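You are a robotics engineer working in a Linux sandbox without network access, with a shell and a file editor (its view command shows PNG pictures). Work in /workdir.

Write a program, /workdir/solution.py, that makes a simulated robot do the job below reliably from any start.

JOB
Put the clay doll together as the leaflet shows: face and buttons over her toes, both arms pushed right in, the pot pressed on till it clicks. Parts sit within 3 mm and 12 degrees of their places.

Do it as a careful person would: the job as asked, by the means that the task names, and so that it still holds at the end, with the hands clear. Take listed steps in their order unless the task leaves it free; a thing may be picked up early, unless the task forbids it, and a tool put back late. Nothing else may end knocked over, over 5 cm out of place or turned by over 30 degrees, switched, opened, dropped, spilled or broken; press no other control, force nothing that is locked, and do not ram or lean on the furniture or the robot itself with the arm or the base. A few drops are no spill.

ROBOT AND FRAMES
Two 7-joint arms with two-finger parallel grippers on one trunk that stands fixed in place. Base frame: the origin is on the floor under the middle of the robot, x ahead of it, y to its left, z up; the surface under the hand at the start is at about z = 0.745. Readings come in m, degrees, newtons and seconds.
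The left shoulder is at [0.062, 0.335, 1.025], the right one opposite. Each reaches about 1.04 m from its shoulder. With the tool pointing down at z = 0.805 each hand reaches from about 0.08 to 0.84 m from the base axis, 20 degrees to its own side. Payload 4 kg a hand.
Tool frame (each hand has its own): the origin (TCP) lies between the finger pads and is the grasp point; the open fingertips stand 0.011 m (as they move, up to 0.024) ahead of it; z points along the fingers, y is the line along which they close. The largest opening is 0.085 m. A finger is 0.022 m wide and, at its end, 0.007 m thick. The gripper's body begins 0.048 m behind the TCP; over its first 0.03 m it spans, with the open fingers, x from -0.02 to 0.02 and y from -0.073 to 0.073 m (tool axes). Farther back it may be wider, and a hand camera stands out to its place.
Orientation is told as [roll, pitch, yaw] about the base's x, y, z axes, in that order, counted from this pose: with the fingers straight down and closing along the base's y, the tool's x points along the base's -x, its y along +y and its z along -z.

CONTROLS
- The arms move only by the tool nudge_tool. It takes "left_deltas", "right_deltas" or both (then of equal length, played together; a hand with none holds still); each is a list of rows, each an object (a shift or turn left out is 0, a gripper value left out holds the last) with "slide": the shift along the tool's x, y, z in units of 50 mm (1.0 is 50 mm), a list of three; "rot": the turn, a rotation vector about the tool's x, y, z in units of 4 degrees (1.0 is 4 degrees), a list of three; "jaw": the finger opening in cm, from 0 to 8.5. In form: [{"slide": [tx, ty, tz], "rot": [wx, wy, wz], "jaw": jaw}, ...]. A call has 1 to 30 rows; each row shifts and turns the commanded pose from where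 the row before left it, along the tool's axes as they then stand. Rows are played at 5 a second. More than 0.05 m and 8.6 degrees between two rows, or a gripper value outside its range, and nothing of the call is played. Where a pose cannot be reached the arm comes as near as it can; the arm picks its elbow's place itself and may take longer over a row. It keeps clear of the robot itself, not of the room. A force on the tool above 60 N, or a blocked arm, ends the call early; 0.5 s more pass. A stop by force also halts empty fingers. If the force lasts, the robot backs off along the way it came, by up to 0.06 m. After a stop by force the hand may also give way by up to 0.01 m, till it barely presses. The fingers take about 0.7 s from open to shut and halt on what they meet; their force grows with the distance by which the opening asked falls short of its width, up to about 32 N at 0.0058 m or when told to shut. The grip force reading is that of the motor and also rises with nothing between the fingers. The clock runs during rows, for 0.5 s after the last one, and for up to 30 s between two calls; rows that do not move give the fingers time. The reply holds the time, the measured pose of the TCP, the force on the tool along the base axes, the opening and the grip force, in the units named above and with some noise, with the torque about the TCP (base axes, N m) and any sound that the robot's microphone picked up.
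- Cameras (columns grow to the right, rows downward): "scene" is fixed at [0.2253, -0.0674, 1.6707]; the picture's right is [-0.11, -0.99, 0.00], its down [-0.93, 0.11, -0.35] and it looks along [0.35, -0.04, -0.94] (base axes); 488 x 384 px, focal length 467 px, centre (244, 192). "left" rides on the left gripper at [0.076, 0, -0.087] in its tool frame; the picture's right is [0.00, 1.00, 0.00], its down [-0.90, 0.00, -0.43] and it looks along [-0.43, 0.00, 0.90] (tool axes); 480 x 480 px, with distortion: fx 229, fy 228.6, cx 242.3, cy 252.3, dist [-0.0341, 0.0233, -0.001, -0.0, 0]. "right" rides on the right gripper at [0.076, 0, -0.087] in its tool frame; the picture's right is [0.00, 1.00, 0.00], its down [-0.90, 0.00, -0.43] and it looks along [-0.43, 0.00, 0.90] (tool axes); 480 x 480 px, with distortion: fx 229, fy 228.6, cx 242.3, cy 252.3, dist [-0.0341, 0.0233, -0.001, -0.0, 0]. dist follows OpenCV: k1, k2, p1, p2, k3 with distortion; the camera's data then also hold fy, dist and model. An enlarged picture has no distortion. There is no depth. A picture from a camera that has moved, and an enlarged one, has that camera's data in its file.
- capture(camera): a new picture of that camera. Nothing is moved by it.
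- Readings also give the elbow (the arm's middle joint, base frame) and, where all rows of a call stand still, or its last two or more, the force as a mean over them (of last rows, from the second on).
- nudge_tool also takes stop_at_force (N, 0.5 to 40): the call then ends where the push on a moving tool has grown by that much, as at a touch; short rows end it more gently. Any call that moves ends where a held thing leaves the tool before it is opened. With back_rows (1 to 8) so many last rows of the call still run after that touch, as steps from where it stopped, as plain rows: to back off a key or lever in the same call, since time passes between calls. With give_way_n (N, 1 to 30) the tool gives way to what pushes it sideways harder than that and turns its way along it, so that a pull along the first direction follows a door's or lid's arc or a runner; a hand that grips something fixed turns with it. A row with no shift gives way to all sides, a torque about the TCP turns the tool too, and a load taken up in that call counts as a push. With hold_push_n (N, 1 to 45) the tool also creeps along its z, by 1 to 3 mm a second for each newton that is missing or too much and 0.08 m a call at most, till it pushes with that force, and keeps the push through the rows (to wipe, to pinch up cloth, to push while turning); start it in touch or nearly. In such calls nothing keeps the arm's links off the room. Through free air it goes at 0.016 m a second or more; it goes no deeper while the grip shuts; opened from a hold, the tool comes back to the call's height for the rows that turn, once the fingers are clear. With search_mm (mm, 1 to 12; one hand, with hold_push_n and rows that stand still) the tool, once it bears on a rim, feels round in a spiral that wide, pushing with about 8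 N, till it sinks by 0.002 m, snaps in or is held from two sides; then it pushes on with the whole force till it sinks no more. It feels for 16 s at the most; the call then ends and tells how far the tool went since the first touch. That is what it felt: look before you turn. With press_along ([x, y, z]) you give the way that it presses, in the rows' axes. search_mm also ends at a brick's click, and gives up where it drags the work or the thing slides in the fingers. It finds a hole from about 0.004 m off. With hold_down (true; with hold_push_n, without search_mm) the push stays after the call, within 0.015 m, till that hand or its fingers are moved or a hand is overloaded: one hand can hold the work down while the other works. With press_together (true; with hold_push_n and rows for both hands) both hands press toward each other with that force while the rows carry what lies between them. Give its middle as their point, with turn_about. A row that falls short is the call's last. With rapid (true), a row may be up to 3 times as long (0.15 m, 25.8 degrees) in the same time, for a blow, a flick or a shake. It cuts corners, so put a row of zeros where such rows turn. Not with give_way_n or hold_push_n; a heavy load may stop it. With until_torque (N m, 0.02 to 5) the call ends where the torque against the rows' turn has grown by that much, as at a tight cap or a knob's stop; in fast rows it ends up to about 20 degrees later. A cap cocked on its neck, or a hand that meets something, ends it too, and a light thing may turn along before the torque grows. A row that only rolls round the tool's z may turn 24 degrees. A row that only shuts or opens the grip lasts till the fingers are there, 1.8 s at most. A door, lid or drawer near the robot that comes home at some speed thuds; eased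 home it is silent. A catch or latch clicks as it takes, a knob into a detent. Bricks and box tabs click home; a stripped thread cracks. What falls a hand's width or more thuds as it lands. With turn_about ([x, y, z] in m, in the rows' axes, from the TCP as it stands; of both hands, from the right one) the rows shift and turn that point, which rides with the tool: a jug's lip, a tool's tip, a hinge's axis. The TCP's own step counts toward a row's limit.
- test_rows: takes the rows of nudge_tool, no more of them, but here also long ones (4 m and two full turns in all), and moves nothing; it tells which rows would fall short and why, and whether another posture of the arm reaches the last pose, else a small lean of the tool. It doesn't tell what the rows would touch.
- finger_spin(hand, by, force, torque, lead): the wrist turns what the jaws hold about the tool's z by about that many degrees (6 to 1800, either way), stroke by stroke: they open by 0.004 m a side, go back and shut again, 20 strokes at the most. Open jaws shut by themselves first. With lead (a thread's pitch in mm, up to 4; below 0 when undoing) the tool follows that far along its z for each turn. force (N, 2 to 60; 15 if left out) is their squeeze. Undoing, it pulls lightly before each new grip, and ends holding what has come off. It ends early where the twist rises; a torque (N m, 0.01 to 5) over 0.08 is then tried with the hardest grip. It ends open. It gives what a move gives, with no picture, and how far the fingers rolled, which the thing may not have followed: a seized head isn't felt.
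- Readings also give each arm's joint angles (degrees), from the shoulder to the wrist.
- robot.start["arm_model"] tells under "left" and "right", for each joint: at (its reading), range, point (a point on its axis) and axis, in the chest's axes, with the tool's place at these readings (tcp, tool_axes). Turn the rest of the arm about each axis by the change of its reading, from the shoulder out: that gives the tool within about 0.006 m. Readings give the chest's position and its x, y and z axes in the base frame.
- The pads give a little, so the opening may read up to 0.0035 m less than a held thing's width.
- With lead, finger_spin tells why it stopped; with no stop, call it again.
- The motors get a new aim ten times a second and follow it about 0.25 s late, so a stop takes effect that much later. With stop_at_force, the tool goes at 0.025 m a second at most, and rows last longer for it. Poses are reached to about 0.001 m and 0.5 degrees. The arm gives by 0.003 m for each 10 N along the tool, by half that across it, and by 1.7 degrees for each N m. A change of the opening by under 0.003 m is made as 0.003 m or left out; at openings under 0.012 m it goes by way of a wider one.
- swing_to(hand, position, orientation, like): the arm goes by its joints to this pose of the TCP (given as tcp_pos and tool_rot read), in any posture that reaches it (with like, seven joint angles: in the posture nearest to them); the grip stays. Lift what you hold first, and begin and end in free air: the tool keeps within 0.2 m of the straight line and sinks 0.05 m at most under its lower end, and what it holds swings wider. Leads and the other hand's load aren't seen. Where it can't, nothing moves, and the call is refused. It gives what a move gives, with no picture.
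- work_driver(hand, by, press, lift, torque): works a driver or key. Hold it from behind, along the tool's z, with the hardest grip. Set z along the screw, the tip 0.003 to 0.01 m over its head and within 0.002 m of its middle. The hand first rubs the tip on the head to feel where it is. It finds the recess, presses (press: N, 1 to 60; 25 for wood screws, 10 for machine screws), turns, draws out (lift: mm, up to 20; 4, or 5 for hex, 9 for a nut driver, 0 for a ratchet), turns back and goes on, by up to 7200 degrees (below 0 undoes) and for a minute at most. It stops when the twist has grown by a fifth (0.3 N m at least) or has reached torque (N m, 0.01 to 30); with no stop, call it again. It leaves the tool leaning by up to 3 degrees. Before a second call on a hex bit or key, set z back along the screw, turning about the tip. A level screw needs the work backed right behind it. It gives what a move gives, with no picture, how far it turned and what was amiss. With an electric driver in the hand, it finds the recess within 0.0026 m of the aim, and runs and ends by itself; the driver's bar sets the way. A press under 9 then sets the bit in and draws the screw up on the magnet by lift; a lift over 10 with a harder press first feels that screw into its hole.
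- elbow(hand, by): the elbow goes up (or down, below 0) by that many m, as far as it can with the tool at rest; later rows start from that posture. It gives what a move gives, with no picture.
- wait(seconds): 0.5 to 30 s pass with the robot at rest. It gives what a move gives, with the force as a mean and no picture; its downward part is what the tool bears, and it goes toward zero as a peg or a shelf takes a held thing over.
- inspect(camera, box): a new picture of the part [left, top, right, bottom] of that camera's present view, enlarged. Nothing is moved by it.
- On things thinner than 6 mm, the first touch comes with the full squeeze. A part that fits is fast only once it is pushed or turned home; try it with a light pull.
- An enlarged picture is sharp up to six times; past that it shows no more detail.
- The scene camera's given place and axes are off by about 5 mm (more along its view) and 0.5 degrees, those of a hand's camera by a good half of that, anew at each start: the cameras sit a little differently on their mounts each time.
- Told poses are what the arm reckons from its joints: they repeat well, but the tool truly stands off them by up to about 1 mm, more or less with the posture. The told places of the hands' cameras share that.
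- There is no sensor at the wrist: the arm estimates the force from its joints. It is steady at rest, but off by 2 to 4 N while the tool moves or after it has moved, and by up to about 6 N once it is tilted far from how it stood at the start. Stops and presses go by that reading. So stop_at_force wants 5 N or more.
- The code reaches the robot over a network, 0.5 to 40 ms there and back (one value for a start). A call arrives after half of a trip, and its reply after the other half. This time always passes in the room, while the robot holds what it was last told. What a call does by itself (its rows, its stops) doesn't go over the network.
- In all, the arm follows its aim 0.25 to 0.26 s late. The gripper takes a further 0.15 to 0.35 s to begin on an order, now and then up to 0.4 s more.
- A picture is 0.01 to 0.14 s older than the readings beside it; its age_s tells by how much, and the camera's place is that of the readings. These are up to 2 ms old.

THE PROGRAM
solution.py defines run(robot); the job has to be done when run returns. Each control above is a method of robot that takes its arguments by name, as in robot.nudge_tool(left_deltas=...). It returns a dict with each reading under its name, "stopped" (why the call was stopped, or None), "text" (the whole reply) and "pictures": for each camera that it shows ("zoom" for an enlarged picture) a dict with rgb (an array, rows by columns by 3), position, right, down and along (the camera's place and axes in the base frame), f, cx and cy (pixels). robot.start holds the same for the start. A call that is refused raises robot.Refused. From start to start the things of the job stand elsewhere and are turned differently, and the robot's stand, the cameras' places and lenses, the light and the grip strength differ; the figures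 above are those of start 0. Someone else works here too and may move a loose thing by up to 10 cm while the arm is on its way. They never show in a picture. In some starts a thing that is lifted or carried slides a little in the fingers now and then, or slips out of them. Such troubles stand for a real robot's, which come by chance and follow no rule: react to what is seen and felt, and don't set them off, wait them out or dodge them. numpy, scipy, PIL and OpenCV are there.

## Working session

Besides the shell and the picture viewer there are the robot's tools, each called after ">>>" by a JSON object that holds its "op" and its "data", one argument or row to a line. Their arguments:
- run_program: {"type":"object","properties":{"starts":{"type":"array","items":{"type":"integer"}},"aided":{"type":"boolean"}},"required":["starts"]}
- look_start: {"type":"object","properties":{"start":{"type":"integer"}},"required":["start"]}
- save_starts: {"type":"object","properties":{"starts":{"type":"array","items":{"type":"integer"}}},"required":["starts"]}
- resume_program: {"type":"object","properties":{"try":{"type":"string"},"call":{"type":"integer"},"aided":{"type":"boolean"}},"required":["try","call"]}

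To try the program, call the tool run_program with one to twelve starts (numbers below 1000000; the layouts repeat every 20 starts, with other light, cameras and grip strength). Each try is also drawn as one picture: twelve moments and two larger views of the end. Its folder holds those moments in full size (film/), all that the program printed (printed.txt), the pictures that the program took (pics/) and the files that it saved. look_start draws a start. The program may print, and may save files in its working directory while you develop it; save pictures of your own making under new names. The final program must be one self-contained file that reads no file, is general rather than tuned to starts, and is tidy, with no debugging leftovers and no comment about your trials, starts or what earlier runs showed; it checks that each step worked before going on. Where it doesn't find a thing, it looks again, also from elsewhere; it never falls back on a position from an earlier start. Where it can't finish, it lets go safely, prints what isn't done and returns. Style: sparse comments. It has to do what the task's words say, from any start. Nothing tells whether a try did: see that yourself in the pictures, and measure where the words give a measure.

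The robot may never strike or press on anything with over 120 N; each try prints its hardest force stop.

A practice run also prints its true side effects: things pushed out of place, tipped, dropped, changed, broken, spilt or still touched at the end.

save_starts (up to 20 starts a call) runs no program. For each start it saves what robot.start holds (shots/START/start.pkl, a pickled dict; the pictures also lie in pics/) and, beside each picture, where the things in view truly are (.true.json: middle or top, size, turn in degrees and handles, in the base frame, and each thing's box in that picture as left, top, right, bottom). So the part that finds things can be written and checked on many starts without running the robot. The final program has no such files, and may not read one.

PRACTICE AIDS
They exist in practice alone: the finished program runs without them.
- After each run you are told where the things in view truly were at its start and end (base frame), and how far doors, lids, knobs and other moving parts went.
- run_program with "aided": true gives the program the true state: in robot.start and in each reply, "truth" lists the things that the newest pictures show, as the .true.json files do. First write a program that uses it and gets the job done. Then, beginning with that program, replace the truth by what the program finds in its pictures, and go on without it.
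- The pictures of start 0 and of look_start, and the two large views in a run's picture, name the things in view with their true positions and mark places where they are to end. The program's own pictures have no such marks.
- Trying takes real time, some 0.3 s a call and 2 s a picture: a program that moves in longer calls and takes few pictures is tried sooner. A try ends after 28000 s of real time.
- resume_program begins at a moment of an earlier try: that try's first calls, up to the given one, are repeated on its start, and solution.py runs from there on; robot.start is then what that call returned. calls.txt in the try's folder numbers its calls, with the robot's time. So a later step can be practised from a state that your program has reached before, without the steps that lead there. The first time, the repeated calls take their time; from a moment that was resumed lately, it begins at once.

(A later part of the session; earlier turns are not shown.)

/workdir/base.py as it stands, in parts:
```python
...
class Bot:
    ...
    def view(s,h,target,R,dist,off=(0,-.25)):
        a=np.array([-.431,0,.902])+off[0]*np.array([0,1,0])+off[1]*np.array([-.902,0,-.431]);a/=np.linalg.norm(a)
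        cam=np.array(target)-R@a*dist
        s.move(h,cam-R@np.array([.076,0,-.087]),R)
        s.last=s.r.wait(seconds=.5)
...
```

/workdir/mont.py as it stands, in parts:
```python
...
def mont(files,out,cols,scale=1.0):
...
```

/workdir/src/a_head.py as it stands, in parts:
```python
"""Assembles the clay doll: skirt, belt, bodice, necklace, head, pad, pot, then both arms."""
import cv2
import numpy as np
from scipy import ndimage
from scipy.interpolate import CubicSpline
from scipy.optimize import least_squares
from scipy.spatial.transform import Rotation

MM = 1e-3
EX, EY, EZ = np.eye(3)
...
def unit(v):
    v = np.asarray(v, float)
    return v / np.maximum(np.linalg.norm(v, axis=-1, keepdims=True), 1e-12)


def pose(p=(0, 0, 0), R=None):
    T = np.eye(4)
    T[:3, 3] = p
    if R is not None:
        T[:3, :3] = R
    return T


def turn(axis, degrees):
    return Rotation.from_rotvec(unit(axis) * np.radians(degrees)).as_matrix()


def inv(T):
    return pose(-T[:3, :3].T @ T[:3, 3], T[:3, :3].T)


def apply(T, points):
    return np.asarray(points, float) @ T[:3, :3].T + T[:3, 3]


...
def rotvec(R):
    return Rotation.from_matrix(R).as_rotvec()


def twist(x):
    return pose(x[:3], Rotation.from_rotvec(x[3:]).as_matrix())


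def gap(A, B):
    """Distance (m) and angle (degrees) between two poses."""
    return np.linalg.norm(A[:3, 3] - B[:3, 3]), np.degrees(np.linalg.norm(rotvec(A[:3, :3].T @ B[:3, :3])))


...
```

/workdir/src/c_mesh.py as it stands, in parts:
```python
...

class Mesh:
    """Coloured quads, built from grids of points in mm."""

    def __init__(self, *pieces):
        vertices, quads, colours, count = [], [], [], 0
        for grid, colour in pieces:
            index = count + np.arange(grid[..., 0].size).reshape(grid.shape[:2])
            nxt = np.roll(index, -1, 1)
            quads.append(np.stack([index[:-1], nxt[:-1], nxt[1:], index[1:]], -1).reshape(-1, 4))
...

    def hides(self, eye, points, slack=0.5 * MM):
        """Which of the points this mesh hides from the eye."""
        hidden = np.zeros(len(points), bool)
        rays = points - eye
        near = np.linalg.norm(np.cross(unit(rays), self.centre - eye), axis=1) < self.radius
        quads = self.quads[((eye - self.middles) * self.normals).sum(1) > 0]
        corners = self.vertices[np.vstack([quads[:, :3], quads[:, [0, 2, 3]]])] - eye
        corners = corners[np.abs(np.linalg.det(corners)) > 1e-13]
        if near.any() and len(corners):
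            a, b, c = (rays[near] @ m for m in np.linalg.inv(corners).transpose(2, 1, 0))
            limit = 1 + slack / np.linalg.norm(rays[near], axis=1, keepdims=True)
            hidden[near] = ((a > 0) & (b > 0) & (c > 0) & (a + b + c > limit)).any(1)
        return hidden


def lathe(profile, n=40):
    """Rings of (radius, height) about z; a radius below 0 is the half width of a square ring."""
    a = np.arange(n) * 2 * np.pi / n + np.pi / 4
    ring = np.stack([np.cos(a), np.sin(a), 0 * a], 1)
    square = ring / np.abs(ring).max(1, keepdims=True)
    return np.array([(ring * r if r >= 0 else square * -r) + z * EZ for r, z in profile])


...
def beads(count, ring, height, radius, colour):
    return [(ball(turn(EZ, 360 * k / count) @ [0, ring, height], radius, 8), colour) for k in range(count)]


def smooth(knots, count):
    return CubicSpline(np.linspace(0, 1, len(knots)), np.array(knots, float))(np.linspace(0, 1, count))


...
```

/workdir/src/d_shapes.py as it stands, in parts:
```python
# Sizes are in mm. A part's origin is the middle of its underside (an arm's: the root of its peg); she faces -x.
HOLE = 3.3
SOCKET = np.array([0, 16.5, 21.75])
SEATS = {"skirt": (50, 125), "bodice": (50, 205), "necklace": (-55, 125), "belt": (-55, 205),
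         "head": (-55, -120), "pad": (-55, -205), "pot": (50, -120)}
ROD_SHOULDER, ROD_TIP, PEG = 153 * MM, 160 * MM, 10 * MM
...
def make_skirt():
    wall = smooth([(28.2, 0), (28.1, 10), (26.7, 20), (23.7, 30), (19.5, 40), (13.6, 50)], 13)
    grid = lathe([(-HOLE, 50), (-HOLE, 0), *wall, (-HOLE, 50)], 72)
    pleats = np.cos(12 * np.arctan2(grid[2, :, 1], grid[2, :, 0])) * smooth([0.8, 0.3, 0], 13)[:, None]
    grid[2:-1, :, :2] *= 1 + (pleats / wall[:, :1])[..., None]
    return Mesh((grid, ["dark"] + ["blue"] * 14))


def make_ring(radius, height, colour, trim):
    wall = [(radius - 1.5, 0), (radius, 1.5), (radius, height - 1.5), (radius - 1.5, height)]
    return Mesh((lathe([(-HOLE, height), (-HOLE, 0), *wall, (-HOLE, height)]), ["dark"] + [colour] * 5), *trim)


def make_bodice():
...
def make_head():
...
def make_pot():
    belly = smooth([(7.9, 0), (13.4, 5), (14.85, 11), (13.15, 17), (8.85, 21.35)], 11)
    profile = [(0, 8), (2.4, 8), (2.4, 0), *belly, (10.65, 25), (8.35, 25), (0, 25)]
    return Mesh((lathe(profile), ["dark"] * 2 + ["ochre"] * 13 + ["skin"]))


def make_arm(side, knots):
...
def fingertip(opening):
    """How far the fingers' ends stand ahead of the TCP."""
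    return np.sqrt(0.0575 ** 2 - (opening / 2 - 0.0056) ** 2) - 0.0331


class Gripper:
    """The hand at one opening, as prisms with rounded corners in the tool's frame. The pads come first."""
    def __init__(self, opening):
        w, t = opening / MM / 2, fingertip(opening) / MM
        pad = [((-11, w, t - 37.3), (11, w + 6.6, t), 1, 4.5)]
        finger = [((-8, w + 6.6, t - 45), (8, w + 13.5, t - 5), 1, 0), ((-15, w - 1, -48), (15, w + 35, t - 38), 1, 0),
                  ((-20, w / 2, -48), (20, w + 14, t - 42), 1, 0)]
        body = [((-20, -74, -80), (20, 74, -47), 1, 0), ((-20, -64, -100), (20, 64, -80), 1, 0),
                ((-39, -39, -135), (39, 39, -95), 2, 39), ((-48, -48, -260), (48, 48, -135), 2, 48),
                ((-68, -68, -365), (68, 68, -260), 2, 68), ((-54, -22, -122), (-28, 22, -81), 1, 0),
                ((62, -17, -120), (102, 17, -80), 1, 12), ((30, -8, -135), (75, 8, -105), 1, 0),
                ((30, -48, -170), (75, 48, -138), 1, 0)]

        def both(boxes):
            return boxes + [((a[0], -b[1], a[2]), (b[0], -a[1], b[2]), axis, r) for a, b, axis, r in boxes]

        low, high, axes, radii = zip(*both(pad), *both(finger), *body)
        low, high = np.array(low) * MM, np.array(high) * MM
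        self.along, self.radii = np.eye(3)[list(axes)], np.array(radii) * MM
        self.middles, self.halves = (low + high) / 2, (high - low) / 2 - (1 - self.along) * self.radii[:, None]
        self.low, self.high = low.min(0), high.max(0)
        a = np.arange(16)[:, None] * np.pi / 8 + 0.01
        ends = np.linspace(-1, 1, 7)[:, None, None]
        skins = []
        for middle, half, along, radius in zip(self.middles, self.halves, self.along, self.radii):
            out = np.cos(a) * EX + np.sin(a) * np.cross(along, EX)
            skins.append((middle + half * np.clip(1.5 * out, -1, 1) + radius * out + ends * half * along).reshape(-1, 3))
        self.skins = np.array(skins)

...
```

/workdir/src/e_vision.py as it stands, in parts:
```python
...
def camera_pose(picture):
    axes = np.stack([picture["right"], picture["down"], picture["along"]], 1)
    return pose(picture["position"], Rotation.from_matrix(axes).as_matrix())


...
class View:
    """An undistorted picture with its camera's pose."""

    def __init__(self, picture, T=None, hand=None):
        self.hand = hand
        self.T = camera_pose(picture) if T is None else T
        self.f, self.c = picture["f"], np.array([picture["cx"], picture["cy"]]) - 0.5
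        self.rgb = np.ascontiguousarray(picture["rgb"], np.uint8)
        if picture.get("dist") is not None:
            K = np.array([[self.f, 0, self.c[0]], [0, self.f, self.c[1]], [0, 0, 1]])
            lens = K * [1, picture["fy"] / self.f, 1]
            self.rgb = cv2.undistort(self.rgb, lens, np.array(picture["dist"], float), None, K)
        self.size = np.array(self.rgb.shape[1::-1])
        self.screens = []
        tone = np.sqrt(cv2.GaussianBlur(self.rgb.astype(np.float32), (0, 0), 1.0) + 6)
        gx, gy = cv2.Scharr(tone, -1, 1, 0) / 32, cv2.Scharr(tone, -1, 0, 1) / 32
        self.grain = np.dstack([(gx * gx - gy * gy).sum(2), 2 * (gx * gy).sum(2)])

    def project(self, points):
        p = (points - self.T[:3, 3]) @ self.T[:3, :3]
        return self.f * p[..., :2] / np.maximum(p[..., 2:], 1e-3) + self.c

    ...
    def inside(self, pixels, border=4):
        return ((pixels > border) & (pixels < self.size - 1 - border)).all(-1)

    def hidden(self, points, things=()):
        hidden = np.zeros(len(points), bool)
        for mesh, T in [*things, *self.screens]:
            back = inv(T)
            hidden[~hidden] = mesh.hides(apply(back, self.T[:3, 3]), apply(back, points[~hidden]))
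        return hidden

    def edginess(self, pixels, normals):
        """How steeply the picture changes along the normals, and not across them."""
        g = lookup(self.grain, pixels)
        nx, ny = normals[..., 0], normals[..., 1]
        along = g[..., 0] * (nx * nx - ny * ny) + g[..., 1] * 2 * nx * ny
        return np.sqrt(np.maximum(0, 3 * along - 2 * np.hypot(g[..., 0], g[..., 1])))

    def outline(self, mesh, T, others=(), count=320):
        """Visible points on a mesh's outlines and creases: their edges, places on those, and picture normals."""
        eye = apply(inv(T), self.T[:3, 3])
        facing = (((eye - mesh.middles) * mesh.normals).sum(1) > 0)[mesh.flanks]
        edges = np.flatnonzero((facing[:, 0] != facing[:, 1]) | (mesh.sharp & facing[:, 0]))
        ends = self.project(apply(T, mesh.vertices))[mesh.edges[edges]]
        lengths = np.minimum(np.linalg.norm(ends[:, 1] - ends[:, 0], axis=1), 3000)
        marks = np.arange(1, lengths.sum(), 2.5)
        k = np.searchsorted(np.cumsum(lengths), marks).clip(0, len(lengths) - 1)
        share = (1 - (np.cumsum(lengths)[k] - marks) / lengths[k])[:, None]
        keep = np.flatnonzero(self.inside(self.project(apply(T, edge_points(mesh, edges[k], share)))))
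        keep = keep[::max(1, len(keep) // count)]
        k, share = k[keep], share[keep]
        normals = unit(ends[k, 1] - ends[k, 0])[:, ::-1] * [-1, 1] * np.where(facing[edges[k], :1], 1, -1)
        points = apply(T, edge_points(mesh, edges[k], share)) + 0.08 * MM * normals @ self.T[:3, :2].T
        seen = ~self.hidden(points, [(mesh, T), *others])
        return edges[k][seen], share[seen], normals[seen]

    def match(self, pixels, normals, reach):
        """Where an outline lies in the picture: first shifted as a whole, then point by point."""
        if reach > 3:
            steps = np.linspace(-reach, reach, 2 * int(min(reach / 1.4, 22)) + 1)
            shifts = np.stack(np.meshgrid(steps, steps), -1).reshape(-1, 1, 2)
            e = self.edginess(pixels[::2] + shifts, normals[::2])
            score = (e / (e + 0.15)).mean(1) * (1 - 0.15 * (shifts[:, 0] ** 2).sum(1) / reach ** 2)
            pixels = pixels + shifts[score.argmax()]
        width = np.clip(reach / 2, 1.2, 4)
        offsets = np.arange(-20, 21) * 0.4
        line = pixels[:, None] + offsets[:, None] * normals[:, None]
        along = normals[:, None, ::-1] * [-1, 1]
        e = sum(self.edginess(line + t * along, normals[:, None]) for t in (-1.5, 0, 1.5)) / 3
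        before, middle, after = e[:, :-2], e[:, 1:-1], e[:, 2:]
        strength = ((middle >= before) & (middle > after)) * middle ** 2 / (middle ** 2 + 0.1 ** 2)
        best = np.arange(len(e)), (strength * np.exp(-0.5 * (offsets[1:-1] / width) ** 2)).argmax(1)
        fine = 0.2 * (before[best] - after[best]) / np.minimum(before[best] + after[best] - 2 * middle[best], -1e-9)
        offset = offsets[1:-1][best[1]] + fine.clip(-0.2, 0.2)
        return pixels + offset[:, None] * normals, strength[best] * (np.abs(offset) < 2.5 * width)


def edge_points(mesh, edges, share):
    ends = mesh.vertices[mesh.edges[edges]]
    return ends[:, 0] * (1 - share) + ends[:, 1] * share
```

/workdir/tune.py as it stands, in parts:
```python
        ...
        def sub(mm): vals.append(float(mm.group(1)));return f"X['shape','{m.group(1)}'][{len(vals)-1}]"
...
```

View /tmp/a.png

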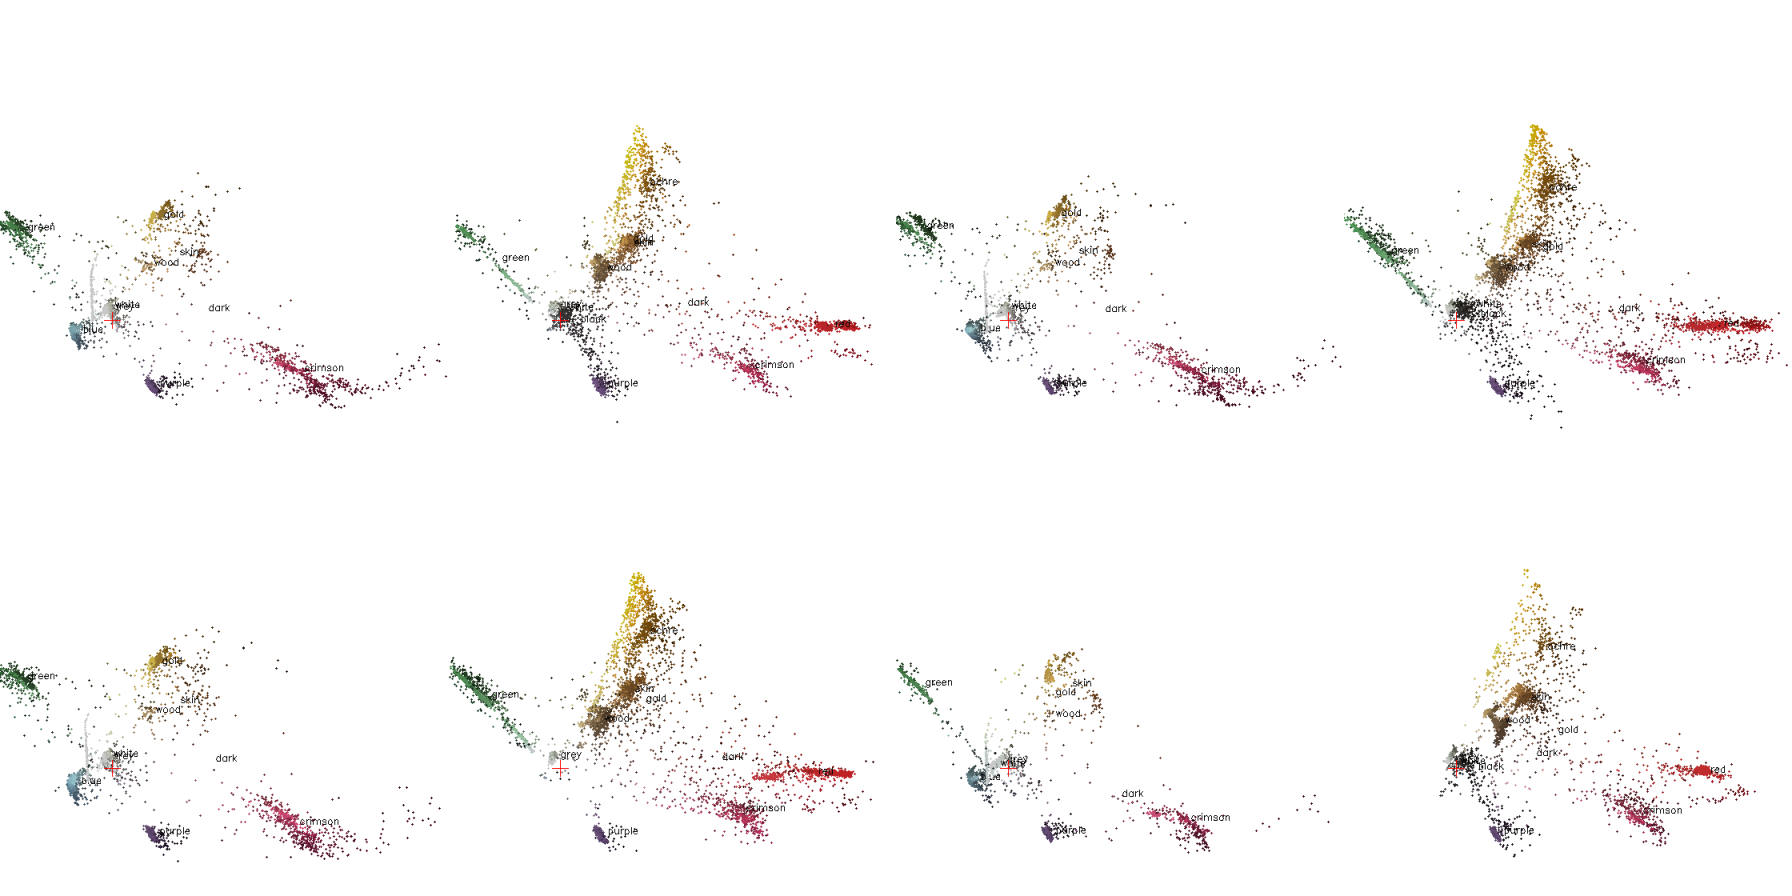

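```bash
cd /workdir && mkdir -p old && cp -r src old/src_ctx2 && cp tune.py shapes_t.py lib0.py old/ && python3 - <<'E'
s=open('src/a_head.py').read()
s=s.replace("import cv2\n","from functools import cached_property, lru_cache\nfrom itertools import product\n\nimport cv2\n").replace("from scipy import ndimage\n","").replace("from scipy.optimize import least_squares\n","from scipy.spatial import cKDTree\n")
open('src/a_head.py','w').write(s)

s=open('src/c_mesh.py').read()
s=s.replace('''class Mesh:''','''# Each colour: two ends in the plane of (red - green, green - blue) / mean, a width, and a range of brightness.
COLOURS = {
    "purple": ((0.23, -0.41), (0.31, -0.41), 0.06, (-1, 2)),
    "green": ((-0.25, 0.25), (-0.62, 0.6), 0.1, (-1, 2)),
    "blue": ((-0.25, -0.07), (-0.19, -0.16), 0.055, (-1, 2)),
    "wood": ((0.2, 0.28), (0.28, 0.35), 0.06, (-1, 2)),
    "skin": ((0.32, 0.43), (0.52, 0.48), 0.075, (-1, 2)),
    "ochre": ((0.48, 0.72), (0.52, 1.1), 0.11, (-1, 2)),
    "gold": ((-0.15, 0.2), (0.33, 0.65), 0.1, (0.2, 2)),
    "white": ((-0.05, 0.07), (0.03, 0.02), 0.06, (0.35, 2)),
    "crimson": ((0.8, -0.22), (1.3, -0.4), 0.1, (-1, 2)),
    "red": ((1.25, -0.02), (1.85, -0.04), 0.08, (-1, 2)),
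    "black": ((0, 0.06), (0.12, -0.04), 0.09, (-1, 0.3)),
    "dark": ((0, 0), (1, 0), 2, (-1, 0.45)),
}
PURPLE = np.array([96, 72, 112])


class Mesh:''',1)
a=s.index("    def hides");b=s.index("def lathe")
s=s[:a]+'''    def cloud(self, spacing):
        points = np.vstack([self.vertices, self.scatter(int(4 * self.areas.sum() / spacing ** 2))[0]])
        return points[np.unique(np.floor(points / spacing) @ [1, 1e3, 1e6], return_index=True)[1]]

    @cached_property
    def looks(self):
        """Surface points about the centre, their colours, directions to look from, and the area each shows to each."""
        points, faces = self.scatter(700)
        sides = directions(120)
        shown = np.maximum(0, sides @ self.normals[faces].T) * self.areas.sum() / len(points)
        for row, side in zip(shown, sides):
            row[row > 0] *= ~self.hides(self.centre + 0.2 * side, points[row > 0], 0.1 * MM)
        outer = shown.any(0)
        return points[outer] - self.centre, self.colours[faces[outer]], sides, shown[:, outer]

    def hides(self, eye, points, slack=0.5 * MM):
        """Which of the points this mesh hides from the eye."""
        rays = points - eye
        hidden = np.linalg.norm(np.cross(unit(rays), self.centre - eye), axis=1) < self.radius
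        if hidden.any():
            quads = self.quads[((eye - self.middles) * self.normals).sum(1) > 0]
            corners = self.vertices[np.vstack([quads[:, :3], quads[:, [0, 2, 3]]])] - eye
            duals = np.cross(corners[:, [1, 2, 0]], corners[:, [2, 0, 1]])
            volumes = (duals[:, 0] * corners[:, 0]).sum(1)
            real = np.abs(volumes) > 1e-13
            duals = (duals[real] / volumes[real, None, None]).astype(np.float32)
            a, b, c = (rays[hidden].astype(np.float32) @ m for m in duals.transpose(1, 2, 0))
            limit = 1 + slack / np.linalg.norm(rays[hidden], axis=1, keepdims=True)
            hidden[hidden] = ((a > 0) & (b > 0) & (c > 0) & (a + b + c > limit)).any(1)
        return hidden


def directions(count):
    """Unit vectors spread evenly over all sides."""
    z, a = 1 - (2 * np.arange(count) + 1) / count, np.arange(count) * np.pi * (3 - np.sqrt(5))
    return np.stack([np.sqrt(1 - z * z) * np.cos(a), np.sqrt(1 - z * z) * np.sin(a), z], 1)


'''+s[b:]
open('src/c_mesh.py','w').write(s)

s=open('src/d_shapes.py').read()
a=s.index("        self.low, self.high = low.min")
s=s[:a]+'''        self.margins = np.repeat([0.3, 1, 3, 5], [2, 2, 4, len(body)]) * MM
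        pieces = []
        a = np.radians([1, 45, 89] + np.arange(0, 360, 90)[:, None]).reshape(-1, 1)
        for middle, half, along, radius in zip(self.middles, self.halves, self.along, self.radii):
            out = np.cos(a) * EX + np.sin(a) * np.cross(along, EX)
            ring = (half * np.sign(out) + radius * out)[::1 if radius else 3]
            ends = [0 * ring - half * along, ring - half * along, ring + half * along, 0 * ring + half * along]
            pieces.append(((middle + np.array(ends)) / MM, "black"))
        self.mesh = Mesh(*pieces)
        self.cloud = np.vstack([Mesh(*pieces[:4]).cloud(3 * MM), Mesh(*pieces[4:]).cloud(14 * MM)])

    def room(self, points):
        """How far the points, in the tool's frame, stay outside of the hand and its margins; FAR at the most."""
        x, y, z = np.abs(points[:, 0]), np.abs(points[:, 1]), points[:, 2]
        points = points[(z < 0.025 + FAR) & (y < 0.08 + FAR) & (x < np.where(z < -0.05, 0.105, 0.025) + FAR)]
        d = np.maximum(np.abs(points[:, None] - self.middles) - self.halves, 0) ** 2
        along = np.einsum("npk,pk->np", d, self.along)
        across = np.maximum(np.sqrt(np.einsum("npk,pk->np", d, 1 - self.along)) - self.radii, 0)
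        return (np.sqrt((across ** 2 + along).min(0, initial=1)) - self.margins).min(initial=FAR)


@lru_cache(None)
def gripper_in_mm(opening):
    return Gripper(opening * MM)


def gripper(opening):
    return gripper_in_mm(round(opening / MM))
'''
s=s.replace("(11, w + 6.6, t), 1, 4.5)","(11, w + 6.6, t), 1, 0)")
s=s.replace("HOLE = 3.3\n","HOLE = 3.3\nFAR = 25 * MM\n")
open('src/d_shapes.py','w').write(s)

s=open('src/e_vision.py').read()
a=s.index("    def __init__(self, picture");b=s.index("    def project")
s=s[:a]+'''    def __init__(self, picture, T, gains=1, screens=()):
        self.T, self.gains, self.screens = T, gains, list(screens)
        self.f, self.c = picture["f"], np.array([picture["cx"], picture["cy"]]) - 0.5
        self.rgb = np.ascontiguousarray(picture["rgb"], np.uint8)
        if picture.get("dist") is not None:
            K = np.array([[self.f, 0, self.c[0]], [0, self.f, self.c[1]], [0, 0, 1]])
            lens = K * [1, picture["fy"] / self.f, 1]
            self.rgb = cv2.undistort(self.rgb, lens, np.array(picture["dist"], float), None, K)
        self.size = np.array(self.rgb.shape[1::-1])
        self.groups = []

    def reduced(self, by):
        rgb = cv2.resize(self.rgb, None, fx=1 / by, fy=1 / by, interpolation=cv2.INTER_AREA)
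        cx, cy = (self.c + 0.5) / by
        return View({"rgb": rgb, "f": self.f / by, "cx": cx, "cy": cy}, self.T, self.gains, self.screens)

    def of(self, *groups):
        """Sets what is to be fitted in this view: lists of things that are matched together."""
        self.groups = [list(group) for group in groups]
        return self

    @cached_property
    def grain(self):
        tone = np.sqrt(cv2.GaussianBlur(self.rgb.astype(np.float32), (0, 0), 1.0) + 6)
        gx, gy = cv2.Scharr(tone, -1, 1, 0) / 32, cv2.Scharr(tone, -1, 0, 1) / 32
        return np.dstack([(gx * gx - gy * gy).sum(2), 2 * (gx * gy).sum(2)])

    @cached_property
    def likeness(self):
        """For each colour a picture that goes from -1 (unlike it) to 1."""
        r, g, b = (cv2.GaussianBlur(self.rgb, (0, 0), 0.8) * self.gains + 3).astype(np.float32).transpose(2, 0, 1)
        chroma, brightness = 3 * (r - g + 1j * (g - b)) / (r + g + b), np.maximum(np.maximum(r, g), b) / 255
        maps = []
        for first, last, width, (low, high) in COLOURS.values():
            way = complex(*last) - complex(*first)
            d = (chroma - complex(*first)) / way
            like = np.exp(-0.5 * (np.abs(d - d.real.clip(0, 1)) * abs(way) / width) ** 2)
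            lit = (0.5 + 8 * np.minimum(brightness - low, high - brightness)).clip(0, 1)
            maps.append(2.2 * lit * like / (like + 0.1) - 1)
        return np.array(maps, np.float32)

'''+s[b:]
a=s.index("    def hidden");b=s.index("    def edginess")
s=s[:a]+'''    def hidden(self, points):
        """Which points are hidden: by the fitted things as they stand now, by all else as it stood at the time."""
        fitted = [thing for group in self.groups for thing in group]
        hidden = np.zeros(len(points), bool)
        for thing, T in [*((thing, thing.T) for thing in fitted), *(s for s in self.screens if s[0] not in fitted)]:
            back = inv(T)
            hidden[~hidden] = thing.mesh.hides(apply(back, self.T[:3, 3]), apply(back, points[~hidden]))
        return hidden

    def unexplained(self, sought):
        """1 where the picture shows nothing known but the bare board or table, else 0."""
        mask = np.ones(self.rgb.shape[:2], np.uint8)
        for thing, T in self.screens:
            if thing is not sought:
                mesh = thing.mesh
                corners = apply(T, mesh.vertices)[mesh.quads[mesh.colours != list(COLOURS).index("purple")]]
                ahead = ((corners - self.T[:3, 3]) @ self.T[:3, 2] > 0.02).all(1)
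                for quad in np.rint(self.project(corners[ahead])).astype(np.int32):
                    cv2.fillConvexPoly(mask, quad, 0)
        return cv2.erode(mask, None).astype(np.float32)

'''+s[b:]
s=s.replace('''    def outline(self, mesh, T, others=(), count=320):
        """Visible points on a mesh's outlines and creases: their edges, places on those, and picture normals."""
''','''    def outline(self, thing, count=320):
        """Visible points on a thing's outlines and creases, and their normals in the picture."""
        mesh, T = thing.mesh, thing.T
''')
a=s.index("        keep = np.flatnonzero(self.inside");b=s.index("    def match")
s=s[:a]+'''        corners = mesh.vertices[mesh.edges[edges[k]]]
        points = apply(T, corners[:, 0] * (1 - share) + corners[:, 1] * share)
        keep = np.flatnonzero(self.inside(self.project(points)))
        keep = keep[::max(1, len(keep) // count)]
        k, points = k[keep], points[keep]
        normals = unit(ends[k, 1] - ends[k, 0])[:, ::-1] * [-1, 1] * np.where(facing[edges[k], :1], 1, -1)
        seen = ~self.hidden(points + 0.08 * MM * normals @ self.T[:3, :2].T)
        return points[seen], normals[seen]

'''+s[b:]
a=s.index("\ndef edge_points")
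s=s[:a]+'''    def support(self, thing):
        """For each visible point of a thing's outline, whether the picture has an edge there."""
        points, normals = self.outline(thing)
        if len(points) < 10:
            return np.zeros(0, bool)
        pixels = self.project(points)
        found, strength = self.match(pixels, normals, 3)
        allowed = 0.8 + 0.1 * MM * self.f / np.linalg.norm(points - self.T[:3, 3], axis=1)
        return (np.linalg.norm(found - pixels, axis=1) < allowed) & (strength > 0.4)


def agreement(views, thing):
    """The share of a thing's outline that the pictures bear out."""
    support = np.concatenate([view.support(thing) for view in views])
    return support.sum() / max(len(support), 30)


class Play:
    """How far some things or views may shift (mm) and turn (degrees) together: in a frame, or each in its own."""

    def __init__(self, members, mm, degrees, frame=None):
        self.members, self.frame = list(members), frame
        self.spread = np.concatenate([np.ones(3) * mm * MM, np.radians(np.ones(3) * degrees)]) + 1e-7

    def slopes(self, member, points, gradients):
        if member not in self.members:
            return np.zeros((len(points), 6))
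        F = member.T if self.frame is None else self.frame
        return np.hstack([gradients @ F[:3, :3], np.cross(points - F[:3, 3], gradients) @ F[:3, :3]])

    def move(self, step):
        for member in self.members:
            F = member.T if self.frame is None else self.frame
            T = F @ twist(step) @ inv(F) @ member.T
            member.T = pose(T[:3, 3], Rotation.from_matrix(T[:3, :3]).as_matrix())


def misfits(view, group, plays, reach):
    """How far (m) a group's outline is from the picture's edges, how the plays change that, weights and noise."""
    points, normals = (np.vstack(pieces) for pieces in zip(*map(view.outline, group)))
    if len(points) < 15:
        return None
    pixels = view.project(points)
    grain = (points - view.T[:3, 3]) @ view.T[:3, 2] / view.f
    found, strength = view.match(pixels, normals, reach / np.median(grain))
    gradients = np.column_stack([normals, -((pixels - view.c) * normals).sum(1) / view.f]) @ view.T[:3, :3].T
    return points, gradients, ((pixels - found) * normals).sum(1) * grain, strength, np.hypot(0.6 * grain, 0.06 * MM)
'''
a=s.index("def misfits")
s=s[:a]+'''def misfits(view, group, plays, reach):
    """For points of a group's outline: how the plays move them, their distance from an edge, its weight and noise."""
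    outlines = [view.outline(thing) for thing in group]
    points, normals = (np.vstack(pieces) for pieces in zip(*outlines))
    if len(points) < 15:
        return None
    pixels = view.project(points)
    scale = (points - view.T[:3, 3]) @ view.T[:3, 2] / view.f
    found, strength = view.match(pixels, normals, reach / np.median(scale))
    gradients = np.column_stack([normals, -((pixels - view.c) * normals).sum(1) / view.f]) @ view.T[:3, :3].T
    cuts = np.cumsum([len(outline[0]) for outline in outlines])[:-1]
    pieces = list(zip(group, np.split(points, cuts), np.split(gradients, cuts)))
    slopes = [np.vstack([play.slopes(*piece) for piece in pieces]) - play.slopes(view, points, gradients)
              for play in plays]
    return np.hstack(slopes), ((pixels - found) * normals).sum(1) * scale, strength, np.hypot(0.6 * scale, 0.06 * MM)


def fit(views, plays, reaches=(3, 1.5, 0.7, 0.3)):
    """Moves things and views within their plays till the outlines lie on edges; reaches (mm) say how far to look."""
    stiffness = np.concatenate([play.spread for play in plays]) ** -2.0
    moved = np.zeros(len(stiffness))
    for reach in np.array(reaches) * MM:
        rows = [row for view in views for group in view.groups if (row := misfits(view, group, plays, reach))]
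        if not rows:
            return
        J, errors, strength, noise = (np.concatenate(column) for column in zip(*rows))
        step = np.zeros(len(moved))
        for k in range(7):
            width = np.maximum(noise, reach * 0.55 ** k)
            weights = 0.12 * strength / (width ** 2 + (errors + J @ step) ** 2) * np.sqrt(width / noise)
            step = -np.linalg.solve(J.T @ (J * weights[:, None]) + np.diag(stiffness),
                                    J.T @ (errors * weights) + stiffness * moved)
        moved += step
        for play, part in zip(plays, step.reshape(-1, 6)):
            play.move(part)


def colour_scores(mesh, view, maps, R, centres):
    """For many poses of a mesh (axes and centre): the area that shows the right colour, less that which doesn't."""
    points, colours, sides, shown = mesh.looks
    toward = np.einsum("ni,nij->nj", unit(view.T[:3, 3] - centres), R)
    blend = np.maximum(0, toward @ sides.T - 0.93)
    pixels = view.project(points @ R.transpose(0, 2, 1) + centres[:, None])
    column, row = np.rint(pixels).astype(int).clip(0, view.size - 1).transpose(2, 0, 1)
    return ((blend / blend.sum(1, keepdims=True)) @ shown * maps[colours, row, column]).sum(1) / shown.sum(1).mean()


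def likely_poses(thing, views, centre, count):
    """Distinct poses near a place in which a thing's colours suit the pictures, with their scores."""
    rng = np.random.default_rng(0)
    maps = [np.minimum(view.likeness, 1.2 * view.unexplained(thing) - 0.2) for view in views]

    def scores(R, centres):
        return sum(colour_scores(thing.mesh, *pair, R, centres) for pair in zip(views, maps)) / len(views)

    for scatter, kept in ((8 * MM, 15), (0.7 * MM, 45)):
        R, centres = Rotation.random(2000, rng).as_matrix(), centre + scatter * rng.normal(size=(2000, 3))
        best = np.argsort(-scores(R, centres))[:kept]
        for size in 0.85 ** np.arange(12):
            steps = size * rng.normal(size=(kept * 16, 6)) * (np.arange(kept * 16) % 16 > 0)[:, None]
            R = Rotation.from_rotvec(0.2 * steps[:, 3:]).as_matrix() @ np.repeat(R[best], 16, 0)
            centres = np.repeat(centres[best], 16, 0) + (MM + scatter / 4) * steps[:, :3]
            score = scores(R, centres)
            best = score.reshape(kept, 16).argmax(1) + 16 * np.arange(kept)
        centre = centres[score.argmax()]
    found = []
    for k in best[np.argsort(-score[best])]:
        T = pose(centres[k] - R[k] @ thing.mesh.centre, R[k])
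        if all(gap(T, other)[1] > 14 for other, _ in found):
            found.append((T, score[k]))
    return found[:count]


def recognise(thing, views, centre):
    """Sets a thing's pose from two close views of a place. Gives how well its edges and colours agree."""
    views = [view.of([thing]) for view in views]
    small = [view.reduced(2).of([thing]) for view in views]
    results = []
    for thing.T, colours in likely_poses(thing, small, centre, 8):
        fit(small, [Play([thing], 5, 30, pose(thing.centre))], (2, 1.5, 1, 1))
        fit(views, [Play([thing], 3, 10, pose(thing.centre))], (0.8, 0.5))
        results.append((agreement(views, thing) + 0.7 * colours, colours, thing.T))
    _, colours, T = max(results, key=lambda result: result[0])
    results = []
    for angle in range(0, 90, 5) if thing.turns == 4 else [0]:
        thing.T = T @ pose(R=turn(EZ, angle))
        fit(views, [Play([thing], 2, 5, pose(thing.centre))], (0.5, 0.3))
        results.append((agreement(views, thing), thing.T))
    edges, thing.T = max(results, key=lambda result: result[0])
    return edges, colours
'''
open('src/e_vision.py','w').write(s)
E
cat > src/b_kin.py <<'E'

# ---------------------------------------------------------------- kinematics

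EASY_POSTURES = np.radians([[-15, 40, -35, 90, 0, 65, roll] for roll in (-100, 10, 110)])


class Chain:
    """One arm's kinematics, for many postures (radians) at a time. Elbow and wrist stay bent, and to one side."""

    def __init__(self, model, chest):
        self.home = np.radians(model["at"])
        self.low, self.high = np.radians(np.array(model["range"]) + [8, -8]).T
        self.low[[3, 5]] = np.radians([30, 12])
        self.points = apply(chest, model["point"])
        self.axes = unit(np.array(model["axis"]) @ chest[:3, :3].T)
        self.tool = chest @ pose(model["tcp"], Rotation.from_matrix(np.array(model["tool_axes"]).T).as_matrix())
        self.skew = np.cross(np.eye(3)[None], self.axes[:, None])
        self.side = np.sign(self.points[0, 1])

    def forward(self, q):
        """Tool axes, tool place, and each joint's place and axis."""
        d = (np.atleast_2d(q) - self.home)[:, :, None, None]
        steps = np.eye(3) + np.sin(d) * self.skew + (1 - np.cos(d)) * (self.skew @ self.skew)
        R, p = np.tile(np.eye(3), (len(d), 1, 1)), np.zeros((len(d), 3))
        points, axes = [], []
        for j in range(7):
            points.append(R @ self.points[j] + p)
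            axes.append(R @ self.axes[j])
            R = R @ steps[:, j]
            p = points[-1] - R @ self.points[j]
        return R @ self.tool[:3, :3], R @ self.tool[:3, 3] + p, np.stack(points, 1), np.stack(axes, 1)

    def solve(self, goals, seeds):
        """For each goal a posture near its seed, and whether that reaches it."""
        q, busy = np.array(seeds, float), np.arange(len(seeds))
        for _ in range(22):
            R, p, points, axes = self.forward(q[busy])
            miss = np.hstack([goals[busy, :3, 3] - p, 0.3 * rotvec(goals[busy, :3, :3] @ R.transpose(0, 2, 1))])
            Jt = np.concatenate([np.cross(axes, p[:, None] - points), 0.3 * axes], 2)
            eager = Jt * np.array([1, 1, 1, 1, 3, 3, 3])[:, None]
            dq = (eager @ np.linalg.solve(Jt.transpose(0, 2, 1) @ eager + 2e-4 * np.eye(6), miss[..., None]))[..., 0]
            dq *= np.minimum(1, 0.5 / (np.abs(dq).max(1, keepdims=True) + 1e-9))
            q[busy] = np.clip(q[busy] + dq, self.low, self.high)
            busy = busy[np.linalg.norm(miss, axis=1) > 5e-4]
            if not len(busy):
                break
        return q, ~np.isin(np.arange(len(q)), busy)

    def strain(self, q):
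        """Low for postures with the elbow up, the wrist clear of the trunk and all joints far from their ends."""
        joints = self.forward(q)[2]
        elbow, wrist = joints[:, 3], joints[:, 5]
        margins = np.degrees(np.minimum(q - self.low, self.high - q))
        return ((np.maximum(0, [30, 30, 30, 15, 40, 20, 40] - margins) ** 2).sum(1) / 400
                + 60 * np.maximum(0, self.points[1, 2] + 0.15 - elbow[:, 2]) ** 2
                + 60 * np.maximum(0, 0.2 - self.side * elbow[:, 1]) ** 2
                + 40 * np.maximum(0, -self.side * wrist[:, 1]) ** 2
                + 400 * np.maximum(0, 0.27 - wrist[:, 0]) ** 2)

    def postures(self, goals):
        """The easiest posture for each goal, and its strain; that is infinite where the goal is out of reach."""
        n, m = len(goals), len(EASY_POSTURES)
        q, reached = self.solve(np.repeat(goals, m, 0), np.tile(EASY_POSTURES, (n, 1)))
        strain = np.where(reached, self.strain(q), np.inf).reshape(n, m)
        return q.reshape(n, m, 7)[np.arange(n), strain.argmin(1)], strain.min(1)

    def sweep(self, first, last):
        """The tool's poses while the joints go evenly from one posture to another."""
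        R, p, _, _ = self.forward(np.linspace(first, last, int(np.abs(last - first).sum() / 0.04) + 2))
        poses = [pose(p[0], R[0])]
        for T in map(pose, p, R):
            distance, angle = gap(poses[-1], T)
            if distance > 0.02 or angle > 5:
                poses.append(T)
        return poses[1:]
E
cat > src/f_parts.py <<'E'

# ---------------------------------------------------------------- the doll's parts

class Thing:
    """A shape and its pose in the base frame; the pose is None while it isn't known."""

    def __init__(self, name, mesh, spacing=2.5 * MM, T=None):
        self.name, self.mesh, self.T = name, mesh, T
        self.cloud = mesh.cloud(spacing)
        self.turns = 1

    @property
    def centre(self):
        return apply(self.T, self.mesh.centre)

    @property
    def points(self):
        return apply(self.T, self.cloud)


class Part(Thing):
    """A part with its place on the doll (mm), in how many turns about z it looks alike, and how it can be pinched."""

    def __init__(self, name, mesh, place, turns, pinches):
        super().__init__(name, mesh)
        self.place, self.turns, self.pinches = np.array(place) * MM, turns, pinches
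        self.side = np.sign(place[1])
        self.outward = self.side * EY if self.side else EZ
        self.depth = PEG if self.side else ROD_TIP - self.place[2]

    @cached_property
    def grips(self):
        """Tool poses in the part's frame, with their openings and their costs."""
        grips = []
        for centre, axis, width, cost, spots in self.pinches:
            hand = gripper(width * MM + 1.5 * MM)
            down = unit(np.cross(axis, np.cross(axis, EZ + 0.001 * EX)))
            for sign, angle, (across, deep, risk) in product((1, -1), range(0, 360, 12), spots):
                z = turn(axis, angle) @ down
                R = np.stack([np.cross(sign * axis, z), sign * axis, z], 1)
                G = pose(np.array(centre) * MM - R @ [across * MM, 0, fingertip(width * MM) - deep * MM], R)
                if not self.side or hand.room(apply(inv(G), self.cloud)) > -0.2 * MM:
                    grips.append((G, width * MM, cost + risk))
        return tuple(np.array(column) for column in zip(*grips))


def make_parts():
    """The parts in the leaflet's order. A pinch: middle, axis, width, cost, and spots on the pad with their costs."""
    edge = [(7.3, 3.7, 0.6), (-7.3, 3.7, 0.6), (0, 4, 0.6)]
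    inner = [(5.5, 5.5, 0.3), (-5.5, 5.5, 0.3), (0, 10, 0)]

    def round_about(height, width, spots, cost=0, step=15):
        return [((0, 0, height), turn(EZ, a) @ EX, width, cost, spots) for a in range(0, 180, step)]

    def ring(name, height, place, radius, colour, trim):
        pinches = round_about(height - 2.5, 2 * radius, edge) + round_about(height - 1.3, 2 * radius, edge, 1, 30)
        return Part(name, make_ring(radius, height, colour, trim), (0, 0, place), 4, pinches)

    def arm(name, side, limb):
        line = smooth(limb, 14)
        pinches = [((0, 6 * side, 0), turn(EY, a) @ EX, 13.7, abs(a) / 30, edge + inner) for a in (0, -20, 20)]
        for k, angle in product((7, 10), range(0, 180, 30)):
            ahead = line[k + 1] - line[k - 1]
            pinches.append((line[k], turn(ahead, angle) @ unit(np.cross(ahead, EY)), 10, 3, edge + inner))
        return Part(name, make_arm(side, limb), SOCKET * [1, side, 1] + 72 * EZ, 1, pinches)

    bodice = [((0, 0, 19), EX, 25, 0, inner), ((0, 0, 21), EY, 33.5, 0.7, inner), ((0, 0, 16), EZ, 32, 1, inner)]
    slanted = [((0, 0, 17), turn(EZ, a) @ turn(EX, b) @ EY, 38, 0.8, inner[2:])
               for a in range(-40, 41, 20) for b in (-40, -20, 20, 40)]
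    head = round_about(17, 38, inner)[3:10] + slanted + [((0, 0, 17), EZ, 34, 1, inner[2:])]
    return [Part("skirt", make_skirt(), (0, 0, 14), 4, round_about(9, 57, inner, 0, 30)),
            ring("belt", 8, 64, 14.55, "gold", beads(16, 14, 4, 1.5, "green")),
            Part("bodice", make_bodice(), (0, 0, 72), 1, bodice),
            ring("necklace", 7, 104, 11.05, "white", beads(16, 10.1, 3.5, 2.1, "white")),
            Part("head", make_head(), (0, 0, 111), 1, head),
            ring("pad", 7, 145, 12.55, "red", beads(12, 12, 3.5, 1.2, "gold")),
            Part("pot", make_pot(), (0, 0, 152.3), 24, round_about(11, 29.7, inner)),
            arm("raised arm", 1, [(0, 7, 1.15), (0, 17.3, 16), (0, 16.95, 36), (0, 9.5, 57.2)]),
            arm("lowered arm", -1, [(-1.65, -7, -2), (0.25, -13.45, -10), (-5, -15.35, -21), (-15.9, -11.3, -27.9)])]
E
python3 - <<'E'
import re
s=open('/workdir/src/d_shapes.py').read()
s=re.sub(r'RAISED_LIMB.*\nLOWERED_LIMB.*\n\n\n','',s)
open('/workdir/src/d_shapes.py','w').write(s)
E
cat > lib0.py <<'E'
import re,pickle,glob,json,sys,time
for f in sorted(glob.glob('/workdir/src/*.py')): exec(compile(open(f).read(),f,'exec'))
from mont import mont
np.set_printoptions(precision=2,suppress=True,linewidth=200)
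def draw(v,scale=1):
    im=cv2.resize((255*(v.rgb[...,::-1]/255.)**.75).astype(np.uint8),None,fx=scale,fy=scale,interpolation=cv2.INTER_CUBIC)
    for g in v.groups:
      for t in g:
        P=v.outline(t)[0];ok=v.support(t)
        for p,o in zip(v.project(P),ok): cv2.circle(im,tuple(np.rint(((p+.5)*scale-.5)*8).astype(int)),7,(0,255,0) if o else (255,255,0),-1,cv2.LINE_AA,3)
    return im
def truth(s): return {t['name']:t for k in('scene','left','right') for t in json.load(open(f'/workdir/shots/{s%20}/pics/000_{k}.true.json'))['things']}
E
cat > /tmp/t.py <<'E'
exec(open('lib0.py').read())
t0=time.time();parts={p.name:p for p in make_parts()};print(time.time()-t0)
for p in parts.values(): t0=time.time();print(p.name,len(p.cloud),len(p.grips[0]),time.time()-t0)
X=pickle.load(open('tune_state.pkl','rb'));ims=[]
for d in ['009_start11','010_start15','010_start16']:
    recs=[pickle.load(open(f,'rb')) for f in sorted(glob.glob(f'runs/{d}/v*.pkl'))];tr=truth(int(d[9:]))
    for tag,name,tn,sel in (('head','head','doll head',(0,3)),('pot','pot','doll pot',(0,3)),('bodice','bodice','doll bodice',(0,1)),('belt','belt','doll belt',(0,1))):
        R=[r for r in recs if r['tag']==tag]
        vs=[View(R[k]['pic'],camera_pose(R[k]['pic'])@twist(X[d,R[k]['hand']]),PURPLE/[84,55,81]) for k in sel]
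        p=parts[name];t0=time.time();q=recognise(p,vs,np.array(tr[tn]['centre'])+[.006,-.005,0])
        print(d,name,np.array(q),(p.centre-tr[tn]['centre'])*1000,'tilt',np.degrees(np.arccos(p.T[2,2])).round(1),tr[tn]['tilt'],'yaw',(np.degrees(np.arctan2(-p.T[1,1],-p.T[0,1]))).round(1),tr[tn]['yaw'],round(time.time()-t0,1))
        ims+=[draw(v) for v in vs]
mont(ims,'/tmp/a.png',8,.55)
E
./py /tmp/t.py
```

```text
0.022167444229125977
skirt 2176 1080 0.042800188064575195
belt 373 3240 0.12064409255981445
bodice 783 540 0.030754566192626953
necklace 228 3240 0.11798334121704102
head 1205 2520 0.10242629051208496
pad 236 3240 0.11615419387817383
pot 553 2160 0.07660627365112305
raised arm 440 3154 1.4019055366516113
lowered arm 335 1719 1.176302194595337Traceback (most recent call last):
  File "/tmp/t.py", line 9, in <module>
    vs=[View(R[k]['pic'],camera_pose(R[k]['pic'])@twist(X[d,R[k]['hand']]),PURPLE/[84,55,81]) for k in sel]
             ~^^^
IndexError: list index out of range
```

View /tmp/a.png

```text
The path /tmp/a.png does not exist. Please provide a valid path.
```

```bash
cd /workdir && sed -i "s/for k in sel\]/for k in np.minimum(sel,len(R)-1)]/" /tmp/t.py && ./py /tmp/t.py | tail -12
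```

```text
009_start11 head [0.64 0.2 ] [ 0.19 -0.4  -0.28] tilt 0.1 0 yaw 142.4 143.0 1.8
009_start11 pot [0.85 0.71] [ 0.25 -0.34  0.27] tilt 0.4 0 yaw -21.0 144.0 1.6
009_start11 bodice [0.82 0.84] [0.02 0.46 0.97] tilt 0.1 0 yaw -90.6 -90.0 1.5
009_start11 belt [0.78 0.67] [0.84 0.5  0.75] tilt 0.3 0 yaw -0.2 -90.0 1.6
010_start15 head [0.57 0.29] [-1.34  0.58 -0.06] tilt 2.2 0 yaw -54.8 -55.0 1.4
010_start15 pot [0.64 0.44] [-0.36  0.87  0.32] tilt 0.9 0 yaw -137.5 -34.0 1.4
010_start15 bodice [0.74 0.86] [-0.63 -0.06  0.1 ] tilt 0.2 0 yaw -90.7 -90.0 1.4
010_start15 belt [0.67 0.65] [-0.27 -0.15  0.63] tilt 1.1 0 yaw -0.0 -90.0 1.5
010_start16 head [0.56 0.57] [-0.22 -0.89 -0.11] tilt 136.1 137 yaw -127.2 -127.0 1.3
010_start16 pot [0.67 0.63] [-0.6   0.18 -0.64] tilt 1.3 0 yaw 57.2 -46.0 1.4
010_start16 bodice [0.71 0.86] [-0.12  0.85  0.34] tilt 0.1 0 yaw -89.9 -90.0 1.4
010_start16 belt [0.69 0.66] [0.33 0.85 0.01] tilt 178.7 0 yaw -88.5 -90.0 1.5
```

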